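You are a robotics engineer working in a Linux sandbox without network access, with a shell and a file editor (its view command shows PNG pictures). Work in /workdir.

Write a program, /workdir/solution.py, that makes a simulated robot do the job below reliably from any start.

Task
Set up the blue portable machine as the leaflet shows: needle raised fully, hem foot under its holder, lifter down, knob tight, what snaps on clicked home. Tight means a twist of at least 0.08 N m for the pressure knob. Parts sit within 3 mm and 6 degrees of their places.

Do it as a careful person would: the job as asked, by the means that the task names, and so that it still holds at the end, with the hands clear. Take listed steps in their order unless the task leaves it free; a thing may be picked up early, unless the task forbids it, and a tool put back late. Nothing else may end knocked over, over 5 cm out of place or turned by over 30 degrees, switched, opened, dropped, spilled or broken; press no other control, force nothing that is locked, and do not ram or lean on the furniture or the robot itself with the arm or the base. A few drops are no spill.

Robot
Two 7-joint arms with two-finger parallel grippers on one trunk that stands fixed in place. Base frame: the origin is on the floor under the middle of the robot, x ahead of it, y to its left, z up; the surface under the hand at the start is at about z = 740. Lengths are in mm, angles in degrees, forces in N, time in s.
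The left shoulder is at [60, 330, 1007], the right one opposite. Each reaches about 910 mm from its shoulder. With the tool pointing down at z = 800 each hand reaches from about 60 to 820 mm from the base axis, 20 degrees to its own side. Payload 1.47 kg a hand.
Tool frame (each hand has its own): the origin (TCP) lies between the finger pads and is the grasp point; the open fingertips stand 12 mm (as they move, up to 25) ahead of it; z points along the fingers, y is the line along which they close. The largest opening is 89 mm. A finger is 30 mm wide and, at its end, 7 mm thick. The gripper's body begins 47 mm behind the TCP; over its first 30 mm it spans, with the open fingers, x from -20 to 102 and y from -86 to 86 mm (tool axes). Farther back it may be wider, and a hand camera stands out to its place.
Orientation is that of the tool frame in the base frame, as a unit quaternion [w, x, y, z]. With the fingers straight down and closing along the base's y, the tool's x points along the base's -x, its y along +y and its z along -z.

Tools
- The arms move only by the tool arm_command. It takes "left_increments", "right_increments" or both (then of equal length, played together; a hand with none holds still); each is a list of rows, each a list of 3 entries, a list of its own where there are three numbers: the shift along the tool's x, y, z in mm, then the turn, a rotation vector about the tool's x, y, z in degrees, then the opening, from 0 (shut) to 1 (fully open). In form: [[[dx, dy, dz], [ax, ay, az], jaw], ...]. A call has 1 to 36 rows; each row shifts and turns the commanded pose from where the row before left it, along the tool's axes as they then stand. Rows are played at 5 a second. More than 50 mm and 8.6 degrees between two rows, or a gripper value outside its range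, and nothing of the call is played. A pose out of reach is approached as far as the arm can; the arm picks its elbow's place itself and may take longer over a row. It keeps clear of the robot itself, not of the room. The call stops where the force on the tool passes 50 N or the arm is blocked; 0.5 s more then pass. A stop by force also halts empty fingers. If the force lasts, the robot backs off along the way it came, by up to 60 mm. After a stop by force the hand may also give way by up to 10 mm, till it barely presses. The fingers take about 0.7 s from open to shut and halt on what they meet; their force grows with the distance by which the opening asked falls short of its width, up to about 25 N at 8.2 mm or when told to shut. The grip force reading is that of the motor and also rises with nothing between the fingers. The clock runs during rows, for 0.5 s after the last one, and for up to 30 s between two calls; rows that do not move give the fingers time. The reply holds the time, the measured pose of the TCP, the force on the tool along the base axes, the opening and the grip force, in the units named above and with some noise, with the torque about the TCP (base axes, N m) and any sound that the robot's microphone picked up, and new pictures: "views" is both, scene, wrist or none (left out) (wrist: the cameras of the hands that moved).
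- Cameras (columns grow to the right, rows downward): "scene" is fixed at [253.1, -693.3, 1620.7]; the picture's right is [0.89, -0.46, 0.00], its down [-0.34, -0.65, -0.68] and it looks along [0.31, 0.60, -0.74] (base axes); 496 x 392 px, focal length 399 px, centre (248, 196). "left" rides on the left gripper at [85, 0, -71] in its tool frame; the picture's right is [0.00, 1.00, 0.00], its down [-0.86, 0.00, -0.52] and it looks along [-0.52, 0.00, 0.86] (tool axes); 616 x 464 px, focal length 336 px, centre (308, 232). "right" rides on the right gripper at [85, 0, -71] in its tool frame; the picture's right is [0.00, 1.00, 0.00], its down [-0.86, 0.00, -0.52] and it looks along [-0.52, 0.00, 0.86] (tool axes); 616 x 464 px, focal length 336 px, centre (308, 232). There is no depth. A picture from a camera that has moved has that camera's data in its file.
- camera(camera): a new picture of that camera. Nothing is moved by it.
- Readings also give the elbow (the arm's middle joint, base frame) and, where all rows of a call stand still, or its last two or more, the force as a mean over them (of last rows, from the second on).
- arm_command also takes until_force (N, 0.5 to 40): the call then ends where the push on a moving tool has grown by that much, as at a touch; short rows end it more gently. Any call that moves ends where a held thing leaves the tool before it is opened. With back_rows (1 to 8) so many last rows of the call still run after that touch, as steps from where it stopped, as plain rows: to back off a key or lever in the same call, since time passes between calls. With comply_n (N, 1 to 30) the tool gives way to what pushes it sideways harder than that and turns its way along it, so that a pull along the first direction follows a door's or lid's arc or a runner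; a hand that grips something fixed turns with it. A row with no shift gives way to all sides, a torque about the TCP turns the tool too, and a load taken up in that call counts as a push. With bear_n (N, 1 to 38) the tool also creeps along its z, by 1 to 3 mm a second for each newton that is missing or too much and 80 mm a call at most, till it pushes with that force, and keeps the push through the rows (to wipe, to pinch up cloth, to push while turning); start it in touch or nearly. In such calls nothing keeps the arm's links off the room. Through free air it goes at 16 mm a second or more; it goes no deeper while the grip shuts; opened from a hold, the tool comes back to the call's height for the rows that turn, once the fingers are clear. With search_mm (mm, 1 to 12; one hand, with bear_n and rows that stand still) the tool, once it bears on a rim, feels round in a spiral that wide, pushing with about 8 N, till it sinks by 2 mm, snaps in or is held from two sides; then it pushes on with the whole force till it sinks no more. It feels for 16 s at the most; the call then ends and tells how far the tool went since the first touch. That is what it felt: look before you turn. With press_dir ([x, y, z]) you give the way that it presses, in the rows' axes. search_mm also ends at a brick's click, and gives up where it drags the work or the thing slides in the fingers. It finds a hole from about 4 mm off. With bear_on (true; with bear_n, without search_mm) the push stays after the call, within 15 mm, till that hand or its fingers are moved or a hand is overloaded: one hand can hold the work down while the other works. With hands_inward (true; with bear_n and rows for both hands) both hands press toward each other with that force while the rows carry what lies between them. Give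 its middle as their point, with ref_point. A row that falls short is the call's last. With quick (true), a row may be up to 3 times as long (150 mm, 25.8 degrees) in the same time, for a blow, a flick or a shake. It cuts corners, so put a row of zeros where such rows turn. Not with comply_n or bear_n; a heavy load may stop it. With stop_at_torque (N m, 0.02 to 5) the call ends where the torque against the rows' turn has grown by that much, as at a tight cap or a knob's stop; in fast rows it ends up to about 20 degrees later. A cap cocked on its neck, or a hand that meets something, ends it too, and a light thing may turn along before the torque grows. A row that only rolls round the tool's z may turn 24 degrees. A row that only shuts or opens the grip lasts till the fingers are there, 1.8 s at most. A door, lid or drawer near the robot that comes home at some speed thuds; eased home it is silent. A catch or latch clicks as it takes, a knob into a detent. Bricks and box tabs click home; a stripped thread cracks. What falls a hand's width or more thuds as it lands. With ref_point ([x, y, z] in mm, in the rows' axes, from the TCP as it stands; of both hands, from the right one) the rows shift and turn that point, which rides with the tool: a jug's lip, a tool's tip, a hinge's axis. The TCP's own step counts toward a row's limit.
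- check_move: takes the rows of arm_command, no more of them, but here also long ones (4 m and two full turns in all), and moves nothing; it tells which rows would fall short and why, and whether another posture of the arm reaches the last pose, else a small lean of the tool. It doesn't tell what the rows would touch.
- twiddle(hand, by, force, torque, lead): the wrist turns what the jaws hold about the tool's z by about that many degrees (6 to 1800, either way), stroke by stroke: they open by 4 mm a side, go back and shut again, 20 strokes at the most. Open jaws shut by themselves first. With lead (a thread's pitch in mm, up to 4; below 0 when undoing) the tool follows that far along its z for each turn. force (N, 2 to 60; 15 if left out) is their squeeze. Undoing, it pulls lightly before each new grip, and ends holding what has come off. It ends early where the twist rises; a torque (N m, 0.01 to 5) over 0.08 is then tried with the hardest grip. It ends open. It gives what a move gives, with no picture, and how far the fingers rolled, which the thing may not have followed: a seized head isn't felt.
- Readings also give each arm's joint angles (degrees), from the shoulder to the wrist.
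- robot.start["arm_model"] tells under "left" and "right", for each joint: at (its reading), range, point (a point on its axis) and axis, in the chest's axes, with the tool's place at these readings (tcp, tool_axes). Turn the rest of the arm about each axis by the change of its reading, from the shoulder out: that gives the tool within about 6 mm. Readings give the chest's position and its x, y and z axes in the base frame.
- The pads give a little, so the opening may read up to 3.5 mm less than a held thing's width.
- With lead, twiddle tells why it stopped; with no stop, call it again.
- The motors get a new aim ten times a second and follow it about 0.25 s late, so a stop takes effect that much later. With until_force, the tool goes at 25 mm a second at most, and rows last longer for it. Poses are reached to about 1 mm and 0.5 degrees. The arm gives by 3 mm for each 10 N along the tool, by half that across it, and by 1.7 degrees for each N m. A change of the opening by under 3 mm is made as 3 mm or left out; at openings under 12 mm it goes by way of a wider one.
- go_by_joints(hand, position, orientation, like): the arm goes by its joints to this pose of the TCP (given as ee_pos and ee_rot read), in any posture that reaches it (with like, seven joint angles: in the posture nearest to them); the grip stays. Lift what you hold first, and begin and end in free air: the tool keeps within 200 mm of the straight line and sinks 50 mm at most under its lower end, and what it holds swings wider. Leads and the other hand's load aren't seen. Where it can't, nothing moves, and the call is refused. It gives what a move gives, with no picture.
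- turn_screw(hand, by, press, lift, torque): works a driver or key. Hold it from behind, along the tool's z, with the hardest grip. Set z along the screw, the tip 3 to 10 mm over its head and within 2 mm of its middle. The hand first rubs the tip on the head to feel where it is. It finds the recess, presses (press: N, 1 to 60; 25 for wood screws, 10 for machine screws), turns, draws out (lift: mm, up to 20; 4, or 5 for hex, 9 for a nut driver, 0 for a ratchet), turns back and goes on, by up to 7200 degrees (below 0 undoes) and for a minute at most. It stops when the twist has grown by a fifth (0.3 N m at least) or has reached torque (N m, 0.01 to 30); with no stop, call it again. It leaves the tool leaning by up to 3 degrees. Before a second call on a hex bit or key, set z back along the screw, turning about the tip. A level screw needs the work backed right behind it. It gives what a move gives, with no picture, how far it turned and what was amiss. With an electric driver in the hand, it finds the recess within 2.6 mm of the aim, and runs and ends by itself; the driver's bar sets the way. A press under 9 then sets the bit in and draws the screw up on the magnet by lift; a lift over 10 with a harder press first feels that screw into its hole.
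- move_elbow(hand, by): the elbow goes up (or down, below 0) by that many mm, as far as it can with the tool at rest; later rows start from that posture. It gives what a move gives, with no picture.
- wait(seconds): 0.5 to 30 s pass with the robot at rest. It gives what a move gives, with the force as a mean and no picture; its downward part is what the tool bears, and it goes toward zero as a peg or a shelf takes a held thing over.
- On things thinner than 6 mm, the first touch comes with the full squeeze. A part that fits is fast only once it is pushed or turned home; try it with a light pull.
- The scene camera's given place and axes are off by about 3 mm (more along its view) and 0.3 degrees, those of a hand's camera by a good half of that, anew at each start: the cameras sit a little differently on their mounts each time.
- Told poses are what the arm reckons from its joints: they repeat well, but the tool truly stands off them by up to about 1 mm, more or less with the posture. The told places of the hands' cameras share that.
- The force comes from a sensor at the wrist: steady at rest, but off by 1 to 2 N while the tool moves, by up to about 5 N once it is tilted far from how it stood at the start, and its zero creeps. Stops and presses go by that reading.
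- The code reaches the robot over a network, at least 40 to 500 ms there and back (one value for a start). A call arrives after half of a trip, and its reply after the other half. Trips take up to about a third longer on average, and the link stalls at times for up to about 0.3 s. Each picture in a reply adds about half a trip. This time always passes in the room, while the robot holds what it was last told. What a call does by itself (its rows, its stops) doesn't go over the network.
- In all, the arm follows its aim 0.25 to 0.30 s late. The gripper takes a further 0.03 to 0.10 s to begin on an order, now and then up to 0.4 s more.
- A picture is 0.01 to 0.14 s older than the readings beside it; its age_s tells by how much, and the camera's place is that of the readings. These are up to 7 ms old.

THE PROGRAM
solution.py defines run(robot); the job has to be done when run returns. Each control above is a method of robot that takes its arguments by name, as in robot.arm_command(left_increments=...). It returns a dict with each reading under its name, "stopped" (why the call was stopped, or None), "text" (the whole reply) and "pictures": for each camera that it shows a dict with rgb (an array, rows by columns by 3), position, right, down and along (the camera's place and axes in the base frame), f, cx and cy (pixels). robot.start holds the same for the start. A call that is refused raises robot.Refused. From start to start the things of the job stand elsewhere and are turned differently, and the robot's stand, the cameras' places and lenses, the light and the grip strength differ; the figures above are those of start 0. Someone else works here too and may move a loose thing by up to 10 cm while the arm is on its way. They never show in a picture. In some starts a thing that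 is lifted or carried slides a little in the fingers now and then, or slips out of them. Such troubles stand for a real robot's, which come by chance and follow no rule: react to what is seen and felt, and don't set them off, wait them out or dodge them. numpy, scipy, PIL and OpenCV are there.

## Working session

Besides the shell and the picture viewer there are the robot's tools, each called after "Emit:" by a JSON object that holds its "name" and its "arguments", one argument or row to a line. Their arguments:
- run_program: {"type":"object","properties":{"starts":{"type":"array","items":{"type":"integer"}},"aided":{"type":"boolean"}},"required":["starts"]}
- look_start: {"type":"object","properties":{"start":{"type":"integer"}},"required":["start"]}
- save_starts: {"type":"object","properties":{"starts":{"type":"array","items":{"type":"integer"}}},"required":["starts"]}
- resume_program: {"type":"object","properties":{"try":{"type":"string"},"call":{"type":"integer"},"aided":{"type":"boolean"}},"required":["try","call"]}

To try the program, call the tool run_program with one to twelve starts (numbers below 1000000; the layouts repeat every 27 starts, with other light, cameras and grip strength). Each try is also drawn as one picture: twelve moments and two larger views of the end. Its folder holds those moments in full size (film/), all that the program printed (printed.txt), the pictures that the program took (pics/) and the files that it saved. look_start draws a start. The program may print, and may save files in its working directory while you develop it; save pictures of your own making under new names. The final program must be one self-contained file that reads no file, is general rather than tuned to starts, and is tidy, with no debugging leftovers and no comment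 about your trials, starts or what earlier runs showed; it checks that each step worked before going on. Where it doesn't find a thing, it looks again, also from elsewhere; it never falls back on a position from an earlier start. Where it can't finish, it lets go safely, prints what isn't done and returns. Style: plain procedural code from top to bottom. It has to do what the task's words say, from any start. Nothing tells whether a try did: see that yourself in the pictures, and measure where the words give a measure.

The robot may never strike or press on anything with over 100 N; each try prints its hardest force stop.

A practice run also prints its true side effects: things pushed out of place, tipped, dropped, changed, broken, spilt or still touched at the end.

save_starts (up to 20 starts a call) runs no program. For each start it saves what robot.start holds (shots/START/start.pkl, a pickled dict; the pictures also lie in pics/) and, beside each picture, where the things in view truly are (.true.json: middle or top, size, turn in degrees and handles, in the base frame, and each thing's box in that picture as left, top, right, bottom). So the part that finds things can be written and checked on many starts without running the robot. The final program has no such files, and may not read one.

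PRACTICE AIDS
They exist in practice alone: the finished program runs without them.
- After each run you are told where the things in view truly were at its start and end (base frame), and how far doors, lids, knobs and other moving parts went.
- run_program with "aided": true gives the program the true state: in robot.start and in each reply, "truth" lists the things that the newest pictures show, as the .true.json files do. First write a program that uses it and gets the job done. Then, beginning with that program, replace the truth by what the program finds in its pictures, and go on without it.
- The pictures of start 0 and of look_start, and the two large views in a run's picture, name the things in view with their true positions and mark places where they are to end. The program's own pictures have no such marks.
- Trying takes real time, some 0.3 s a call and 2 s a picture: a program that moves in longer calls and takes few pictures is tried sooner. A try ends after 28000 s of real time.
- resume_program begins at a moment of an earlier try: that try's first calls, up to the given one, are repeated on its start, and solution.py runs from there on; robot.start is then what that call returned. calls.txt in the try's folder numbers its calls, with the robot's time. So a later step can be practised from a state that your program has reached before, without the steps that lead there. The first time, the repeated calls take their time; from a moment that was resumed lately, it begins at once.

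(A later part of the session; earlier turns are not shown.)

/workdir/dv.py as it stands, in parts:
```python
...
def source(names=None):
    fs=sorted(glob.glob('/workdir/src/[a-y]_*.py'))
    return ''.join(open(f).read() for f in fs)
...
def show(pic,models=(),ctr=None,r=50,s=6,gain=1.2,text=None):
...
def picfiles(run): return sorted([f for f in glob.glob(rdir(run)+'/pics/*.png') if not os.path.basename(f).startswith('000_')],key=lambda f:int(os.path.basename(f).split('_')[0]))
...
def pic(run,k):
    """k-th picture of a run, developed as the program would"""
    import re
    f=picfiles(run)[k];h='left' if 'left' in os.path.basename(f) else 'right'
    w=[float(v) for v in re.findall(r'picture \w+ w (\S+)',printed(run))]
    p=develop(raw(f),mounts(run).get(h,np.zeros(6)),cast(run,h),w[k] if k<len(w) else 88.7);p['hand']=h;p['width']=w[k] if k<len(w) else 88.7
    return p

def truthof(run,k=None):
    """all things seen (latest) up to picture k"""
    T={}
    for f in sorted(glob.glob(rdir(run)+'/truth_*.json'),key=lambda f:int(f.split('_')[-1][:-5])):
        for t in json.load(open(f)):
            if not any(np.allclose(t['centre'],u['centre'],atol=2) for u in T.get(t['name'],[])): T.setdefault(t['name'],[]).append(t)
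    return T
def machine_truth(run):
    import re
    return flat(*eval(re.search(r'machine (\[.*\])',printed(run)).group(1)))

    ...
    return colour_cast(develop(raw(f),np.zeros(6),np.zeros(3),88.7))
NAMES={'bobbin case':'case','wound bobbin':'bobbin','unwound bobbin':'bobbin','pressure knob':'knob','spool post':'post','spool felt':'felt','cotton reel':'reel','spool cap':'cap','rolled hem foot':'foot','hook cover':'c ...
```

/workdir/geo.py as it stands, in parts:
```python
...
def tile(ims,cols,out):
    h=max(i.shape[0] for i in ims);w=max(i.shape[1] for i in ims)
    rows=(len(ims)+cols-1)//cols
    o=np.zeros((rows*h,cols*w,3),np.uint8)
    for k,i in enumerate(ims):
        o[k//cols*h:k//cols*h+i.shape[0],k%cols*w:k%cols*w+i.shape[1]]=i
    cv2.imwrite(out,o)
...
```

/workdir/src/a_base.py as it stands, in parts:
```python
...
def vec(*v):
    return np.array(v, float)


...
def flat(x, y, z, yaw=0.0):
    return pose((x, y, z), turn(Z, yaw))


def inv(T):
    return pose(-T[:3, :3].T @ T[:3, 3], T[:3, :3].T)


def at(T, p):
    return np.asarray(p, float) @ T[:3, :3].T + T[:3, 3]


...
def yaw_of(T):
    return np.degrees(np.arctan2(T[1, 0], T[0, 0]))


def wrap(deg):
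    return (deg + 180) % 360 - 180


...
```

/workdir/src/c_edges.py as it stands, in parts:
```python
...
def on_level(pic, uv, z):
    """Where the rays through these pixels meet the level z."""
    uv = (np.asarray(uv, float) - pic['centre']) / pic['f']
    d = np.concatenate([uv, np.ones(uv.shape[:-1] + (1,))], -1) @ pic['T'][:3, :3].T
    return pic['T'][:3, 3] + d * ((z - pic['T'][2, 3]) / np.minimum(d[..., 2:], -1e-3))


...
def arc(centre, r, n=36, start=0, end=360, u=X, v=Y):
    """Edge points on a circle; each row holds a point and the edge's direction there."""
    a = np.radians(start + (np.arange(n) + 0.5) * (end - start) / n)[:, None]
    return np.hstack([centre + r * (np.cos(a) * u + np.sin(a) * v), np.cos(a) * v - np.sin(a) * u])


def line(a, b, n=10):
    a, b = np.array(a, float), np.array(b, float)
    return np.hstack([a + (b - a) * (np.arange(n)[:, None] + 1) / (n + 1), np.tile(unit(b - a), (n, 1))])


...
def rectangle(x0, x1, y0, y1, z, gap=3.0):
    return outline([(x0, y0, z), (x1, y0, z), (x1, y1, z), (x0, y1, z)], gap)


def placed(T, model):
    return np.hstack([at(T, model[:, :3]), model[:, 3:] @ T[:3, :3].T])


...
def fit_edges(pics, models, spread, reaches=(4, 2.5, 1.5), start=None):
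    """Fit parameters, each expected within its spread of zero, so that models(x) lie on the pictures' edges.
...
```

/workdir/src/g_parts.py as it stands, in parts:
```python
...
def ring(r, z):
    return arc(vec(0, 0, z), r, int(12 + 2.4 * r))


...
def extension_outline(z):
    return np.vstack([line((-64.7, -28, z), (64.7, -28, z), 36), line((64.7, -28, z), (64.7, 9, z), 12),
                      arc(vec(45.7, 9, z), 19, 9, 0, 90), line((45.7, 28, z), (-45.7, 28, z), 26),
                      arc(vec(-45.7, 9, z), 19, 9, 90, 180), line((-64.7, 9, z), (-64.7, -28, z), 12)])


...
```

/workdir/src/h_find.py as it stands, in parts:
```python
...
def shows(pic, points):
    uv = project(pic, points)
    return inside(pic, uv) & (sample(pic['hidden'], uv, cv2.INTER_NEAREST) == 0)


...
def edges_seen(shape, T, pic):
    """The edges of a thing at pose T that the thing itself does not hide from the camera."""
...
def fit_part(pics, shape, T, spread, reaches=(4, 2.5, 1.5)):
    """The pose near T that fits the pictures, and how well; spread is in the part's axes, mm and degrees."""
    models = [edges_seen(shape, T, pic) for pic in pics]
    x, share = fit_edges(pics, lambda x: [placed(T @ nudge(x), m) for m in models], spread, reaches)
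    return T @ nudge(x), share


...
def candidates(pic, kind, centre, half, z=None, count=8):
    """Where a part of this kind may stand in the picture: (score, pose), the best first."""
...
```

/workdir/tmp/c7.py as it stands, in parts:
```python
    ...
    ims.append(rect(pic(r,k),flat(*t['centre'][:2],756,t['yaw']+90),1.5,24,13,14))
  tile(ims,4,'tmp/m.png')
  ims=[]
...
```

```bash
cd /workdir; cat > tmp/c9.py <<'E'
import sys,time; sys.path.insert(0,'/workdir')
from dv import *
ims=[]
for s in (1,3,9,14):
    r='13.%d'%s; M=machine_truth(r); T=truthof(r); n=len(picfiles(r))
    for k,kinds in ((5,['case','knob','foot','cover']),(n-2,['post','cap'])):
        p=pic(r,k); c=on_level(p,p['centre'],740)
        for kind in kinds:
            C=candidates(p,kind,c,240)
            for sc,P in C[:2]:
                R=PARTS[kind]['radius']+8 if kind!='post' else 50
                ims.append(show(p,placed(P,edges_seen(PARTS[kind],P,p)),r=R,s=62/R,text='%s %.2f'%(kind[:4],sc),gain=1))
tile(ims,12,'tmp/m.png')
E
time python3 tmp/c9.py
```

```text
real	0m23.426s
user	0m22.613s
sys	0m0.476s
```

View /workdir/tmp/m.png

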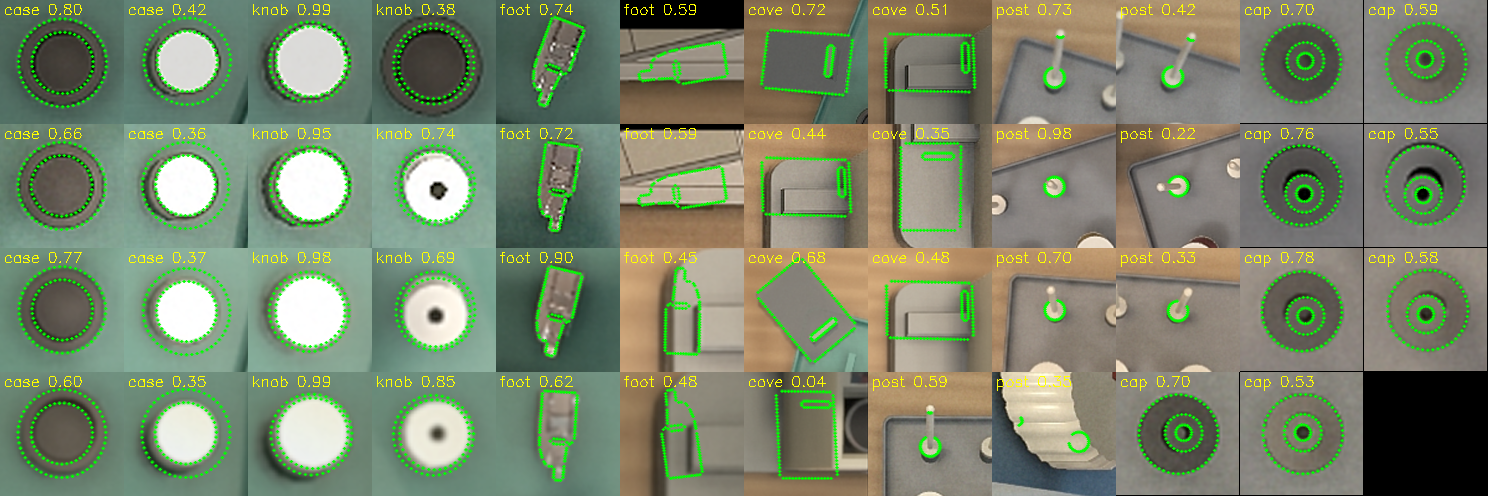

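```bash
cd /workdir; cat > tmp/c10.py <<'E'
import sys,time; sys.path.insert(0,'/workdir')
from dv import *
jobs={'case':[(9,2,(637,330,744)),(9,3,(637,330,744))],'bobbin':[(9,8,(652,260,744)),(9,9,(652,260,744)),(9,14,(596,239,744)),(9,15,(596,239,744))],
 'post':[(9,20,(730,-330,747)),(9,21,(730,-330,747))],'felt':[(9,26,(559,-401,752)),(9,27,(559,-401,752))],'reel':[(9,32,(675,-353,744)),(9,33,(675,-353,744))],'cap':[(9,38,(616,-377,744)),(9,39,(616,-377,744))],'knob':[]}
for s in (1,2,3,5,8,9,13,17):
    r='13.%d'%s; T=truthof(r)
    for nm,kind in (('bobbin case','case'),('unwound bobbin','bobbin'),('pressure knob','knob')):
        for k in (6,7): jobs[kind].append((r,k,(*T[nm][0]['centre'][:2],744)))
ims=[]
for kind,J in jobs.items():
    sh=PARTS[kind]; n=0
    for r,k,c in J:
        p=pic(r,k); T=flat(*c)
        if not shows(p,at(T,ring(sh['radius']+2,sh['level'])[:,:3])).all(): continue
        T,share=fit_part([p],sh,T,(3,3,.01,.01,.01,.01),(6,4,2.5,1.5))
        if n<2: 
            R=int((sh['radius']+6)*p['f']/np.linalg.norm(p['T'][:3,3]-T[:3,3])*(1.2 if kind not in('post','reel') else 1.8 if kind=='reel' else 3.3)); ims.append(show(p,placed(T,edges_seen(sh,T,p))[::2],r=R,s=150/R,text=kind,gain=1.2))
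        n+=1
tile(ims,5,'tmp/m.png')
E
python3 tmp/c10.py
```

```text
(no output)
```

View /workdir/tmp/m.png

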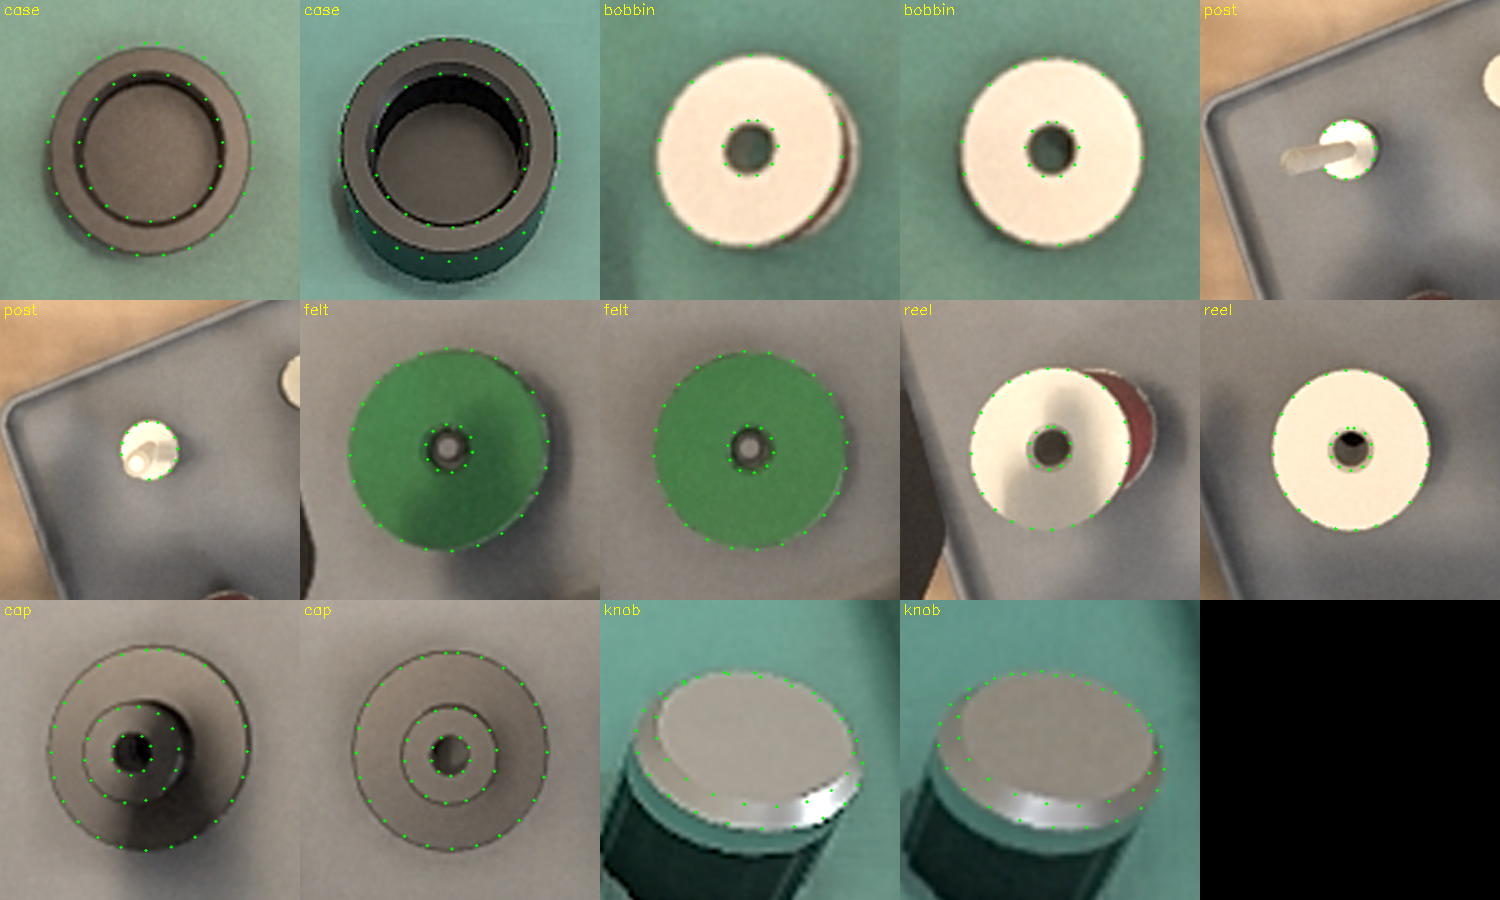

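```bash
cd /workdir; cat >> tmp/c10.py <<'E'
init={'case':[(16.2,13),(12.5,13)],'bobbin':[(10.4,11.5),(3.1,11.5)],'knob':[(11,16),(13,14)],'post':[(8,13),(2.2,75)],'felt':[(14.8,5),(3.6,5)],'reel':[(15,42),(4.2,42)],'cap':[(7,14),(15.5,3),(3,14)]}
for kind,J in jobs.items():
    rims0=np.array(init[kind],float); sh=dict(PARTS[kind]); sh['edges']=np.vstack([ring(*r) for r in rims0]); P=[];Ts=[];V=[]
    cnt=[len(ring(*r)) for r in rims0]
    for r,k,c in J:
        p=pic(r,k); T=flat(*c)
        if not shows(p,at(T,ring(sh['radius']+2,sh['level'])[:,:3])).all(): continue
        T,share=fit_part([p],sh,T,(3,3,.01,.01,.01,.01),(6,4,2.5,1.5)); P.append(p);Ts.append(T)
        e=edges_seen(sh,T,p); V.append(np.array([np.any(np.all(e==row,1)) for row in sh['edges']]))
    n=rims0.size
    def models(x):
        m=np.vstack([arc(vec(0,0,z),r,c) for (r,z),c in zip(rims0+x[:n].reshape(-1,2),cnt)])
        return [placed(T@flat(*x[n+2*k:n+2*k+2],0),m[V[k]]) for k,T in enumerate(Ts)]
    x,share=fit_edges(P,models,[1,0.01]+[1,1]*(len(rims0)-1)+[1,1]*len(P),(2,1.5,1.5))
    print(kind,len(P),(rims0+x[:n].reshape(-1,2)).round(2).tolist(),round(share,2))
# foot outline
P=[];Ts=[];sh=PARTS['foot']
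for s in (1,2,3,5,8,9,13,17):
    r='13.%d'%s; t=truthof(r)['rolled hem foot'][0]
    for k in (6,7):
        p=pic(r,k); T,share=fit_part([p],sh,flat(*t['centre'][:2],756,t['yaw']+90),(3,3,.01,.01,.01,3),(6,4,2.5,1.5)); P.append(p);Ts.append(T)
        print(s,k,(inv(flat(*t['centre'][:2],756,t['yaw']+90))@T)[:2,3],round(wrap(yaw_of(T)-t['yaw']-90),1),round(share,2),end=' | ')
F0=np.array([(x,y,2 if x>18 else 1.2) for x,y in FOOT_OUTLINE]);cnt=[max(1,int(np.linalg.norm(a-b)/1.2)) for a,b in zip(F0,np.roll(F0,-1,0))];n=F0.size
def models(x):
    F=F0+x[:n].reshape(-1,3); m=np.vstack([line(a,b,c) for a,b,c in zip(F,np.roll(F,-1,0),cnt)])
    return [placed(T@flat(*x[n+3*k:n+3*k+2],0,x[n+3*k+2]),m) for k,T in enumerate(Ts)]
x,share=fit_edges(P,models,[.5,.5,.5]*len(F0)+[.3,.3,.5]*len(P),(2,1.5,1.5))
print();print((F0+x[:n].reshape(-1,3)).round(1).tolist(),share)
tile([show(p,m,r=50,s=3.6) for p,m in zip(P,models(x))][:8],4,'tmp/m.png')
# cover
for kind,nm,J,g0,mk in (('cover','hook cover',[(5,8),(5,9),(14,8),(14,9)],vec(24.2,36.3,12.5,-23.2,2.6),lambda g:np.vstack([rectangle(-24.2,24.2,-36.3,36.3,z)*(g[0]/24.2,g[1]/36.3,1,1,1,1) for z in (3,0)]+[rectangle(-12.5,12.5,-2.6,2.6,12,2)*(g[2]/12.5,g[4]/2.6,1,1,1,1)+(0,g[3],0,0,0,0)])),
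   ('extension','bed extension',[(s,k) for s in (1,2,3,8,9,13,17) for k in (10,11)],vec(64.7,28),lambda g:extension_outline(49.3)*(g[0]/64.7,g[1]/28,1,1,1,1))):
    P=[];Ts=[];V=[];sh=PARTS[kind]
    for s,k in J:
        r='13.%d'%s; t=truthof(r)[nm][0]; p=pic(r,k); T0=flat(*t['centre'][:2],740,t['yaw']+90)
        T,share=fit_part([p],sh,T0,(3,3,.01,.01,.01,3),(6,4,2.5,1.5)); P.append(p);Ts.append(T)
        e=edges_seen(sh,T,p); V.append(np.array([np.any(np.all(e==row,1)) for row in sh['edges']]))
        print((inv(T0)@T)[:2,3],round(share,2),end=' ')
    n=len(g0)
    def models(x):
        m=mk(g0+x[:n]); return [placed(T@flat(*x[n+3*k:n+3*k+2],0,x[n+3*k+2]),m[V[k]]) for k,T in enumerate(Ts)]
    x,share=fit_edges(P,models,[1]*n+[1,1,.5]*len(P),(2,1.5,1.5)); print('\n',kind,g0+x[:n],share)
E
python3 tmp/c10.py
```

```text
case 17 [[16.14, 13.0], [12.25, 13.49]] 0.85
bobbin 20 [[10.28, 11.5], [2.85, 11.57]] 1.0
post 2 [[7.9, 13.0], [2.56, 74.29]] 0.91
felt 2 [[14.91, 5.0], [3.28, 5.24]] 0.9
reel 2 [[15.03, 42.0], [4.39, 42.6]] 0.9
cap 2 [[6.9, 14.0], [15.65, 4.22], [2.98, 13.69]] 0.88
knob 8 [[10.98, 16.0], [12.85, 13.78]] 0.95
1 6 [-0.33 -1.38] 0.1 0.84 | 1 7 [ 0.18 -1.08] -0.1 0.93 | 2 6 [-0.03 -0.08] -0.1 0.84 | 2 7 [-0.49 -0.45] -0.1 0.84 | 3 6 [-1.47 -0.64] 0.0 0.89 | 3 7 [-0.72 -0.82] 0.2 0.91 | 5 6 [ 0.16 -0.03] -0.1 0.88 | 5 7 [-0.03 -0.56] 0.1 0.8 | 8 6 [-0.11  0.71] 0.5 0.94 | 8 7 [0.76 0.89] 0.1 0.88 | 9 6 [-0.42  0.94] 0.1 0.86 | 9 7 [-0.68  1.21] 0.2 0.84 | 13 6 [-0.38 -0.63] 0.1 0.91 | 13 7 [ 0.42 -0.85] 0.4 0.88 | 17 6 [-0.78  0.6 ] 0.6 0.86 | 17 7 [-0.28  0.68] 0.6 0.88 | 
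[[18.3, 7.1, 2.1], [0.0, 7.4, 1.2], [-5.2, 7.0, 1.2], [-10.1, 5.5, 1.2], [-12.5, 3.8, 1.2], [-12.4, 0.4, 1.2], [-17.6, 0.3, 1.1], [-17.7, -3.7, 1.1], [-11.0, -3.8, 1.2], [-3.4, -4.5, 1.2], [-1.2, -7.3, 1.2], [18.3, -7.3, 2.0]] 0.935
[-0.71 -0.35] 0.84 [-0.57  0.08] 0.69 [ 0.45 -0.1 ] 0.87 [-0.07 -0.62] 0.9 
 cover [ 24.28  36.59  12.59 -22.83   2.65] 0.9490740740740741
[-0.23 -2.35] 0.71 [-0.53 -2.45] 0.66 [ 0.34 -0.33] 0.85 [-0.11 -0.11] 0.78 [ 1.47 -0.8 ] 0.8 [ 1.41 -0.96] 0.77 [ 1.06 -0.14] 0.65 [0.77 0.72] 0.58 [-0.24  0.94] 0.78 [-0.72  0.4 ] 0.78 [ 0.87 -0.71] 0.71 [0.53 0.29] 0.38 [0.3  0.71] 0.77 [0.3  0.66] 0.75 
 extension [64.36 28.29] 0.8956043956043956
```

View /workdir/tmp/m.png

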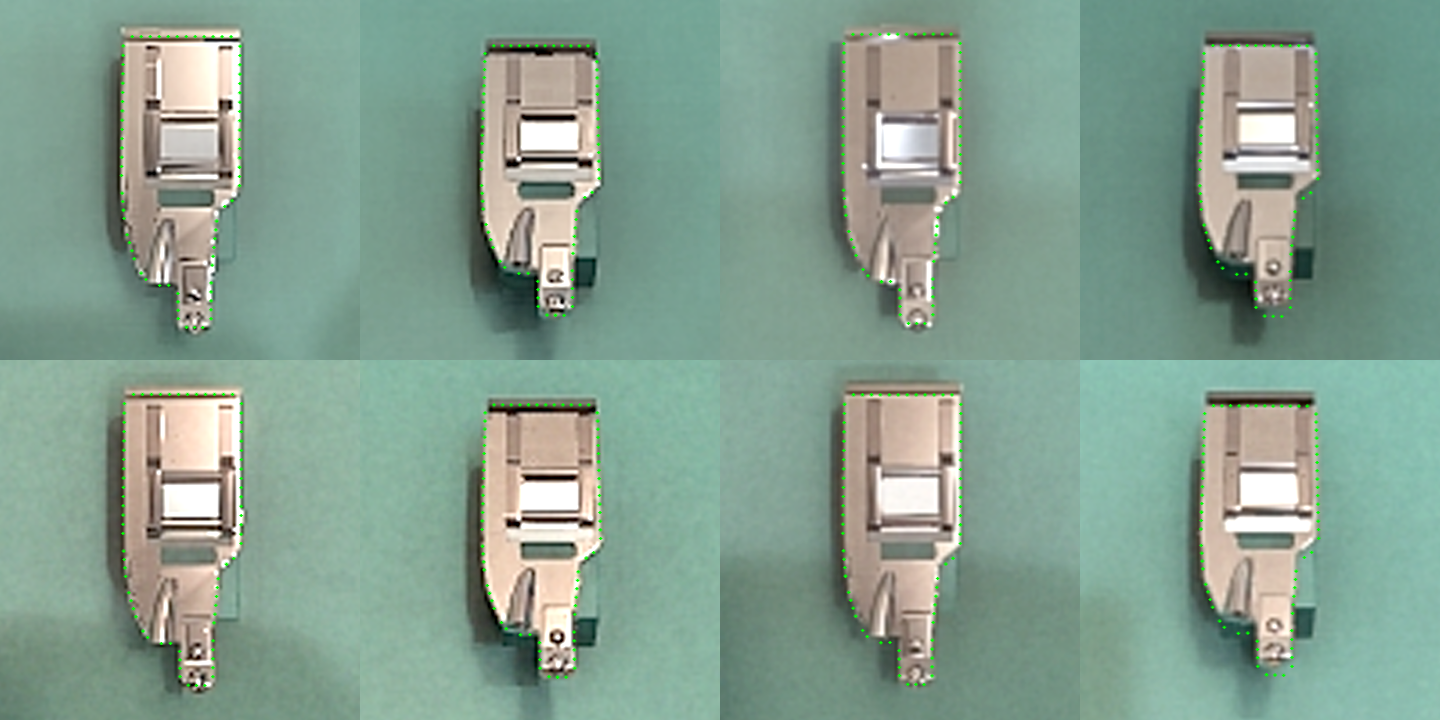

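```bash
cd /workdir; cat > tmp/c11.py <<'E'
import sys,time; sys.path.insert(0,'/workdir')
from dv import *
P=[];Ms=[]
for s in (1,2,3,5,8,9,13,14,15,17):
    for k in (2,3): P.append(pic('13.%d'%s,k)); Ms.append(machine_truth('13.%d'%s))
g0=vec(56.2,3.2,9,56.8,-117.8,-171.6,9,3.4,50.6,-220.8,8,92.3,19.6,247)
def model(g):
    return np.vstack([arc(vec(g[0],g[1],238.8),g[2],30)]+[arc(vec(g[3],y,g[13]),r,n) for y in g[4:6] for r,n in ((g[6],30),(g[7],14))]+[arc(vec(g[8],g[9],238.5),g[10],26)]+[line((x,-225,237),(x,15,237),40) for x in g[11:13]])
n=len(g0)
def models(x):
    m=model(g0+x[:n]); return [placed(M@flat(*x[n+3*k:n+3*k+2],0,x[n+3*k+2]),m) for k,M in enumerate(Ms)]
x,share=fit_edges(P,models,[1e-3]*n+[2,2,0.5]*len(P),(6,4,2.5))
x,share=fit_edges(P,models,[1]*n+[1,1,0.3]*len(P),(2,1.5,1.5),x)
print(g0+x[:n],share);print(x[n:].reshape(-1,3).T)
E
python3 tmp/c11.py; python3 - <<'E'
import sys; sys.path.insert(0,'/workdir')
from dv import *
ims=[show(pic(9,k),ctr=(308,270),r=150,s=1.2,text=k,gain=1.1) for k in (5,6,11,17,23,29,35,41)]
tile(ims,4,'tmp/m.png')
E
```

```text
[  56.67    3.67    8.78   56.53 -118.86 -173.11    9.01    3.     50.44 -221.05    8.2    92.35   18.62  246.71] 0.974335044330378
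[[-0.32 -1.11  0.24 -0.56 -0.9  -1.12  1.18  1.03  0.36 -0.31  1.24  0.73  1.36  0.59 -0.62 -1.34 -0.2  -0.53  0.02 -0.64]
 [-2.49 -2.76 -0.7  -0.35 -0.04 -0.24 -0.88 -0.41  1.48  1.55  1.27  0.88 -0.09 -0.01 -0.11 -0.79  0.52 -0.03  0.58  0.26]
 [-0.09 -0.05 -0.02  0.04  0.07  0.05 -0.22 -0.16  0.12  0.2   0.02  0.11 -0.06  0.04 -0.24 -0.09  0.08  0.08  0.04  0.09]]
```

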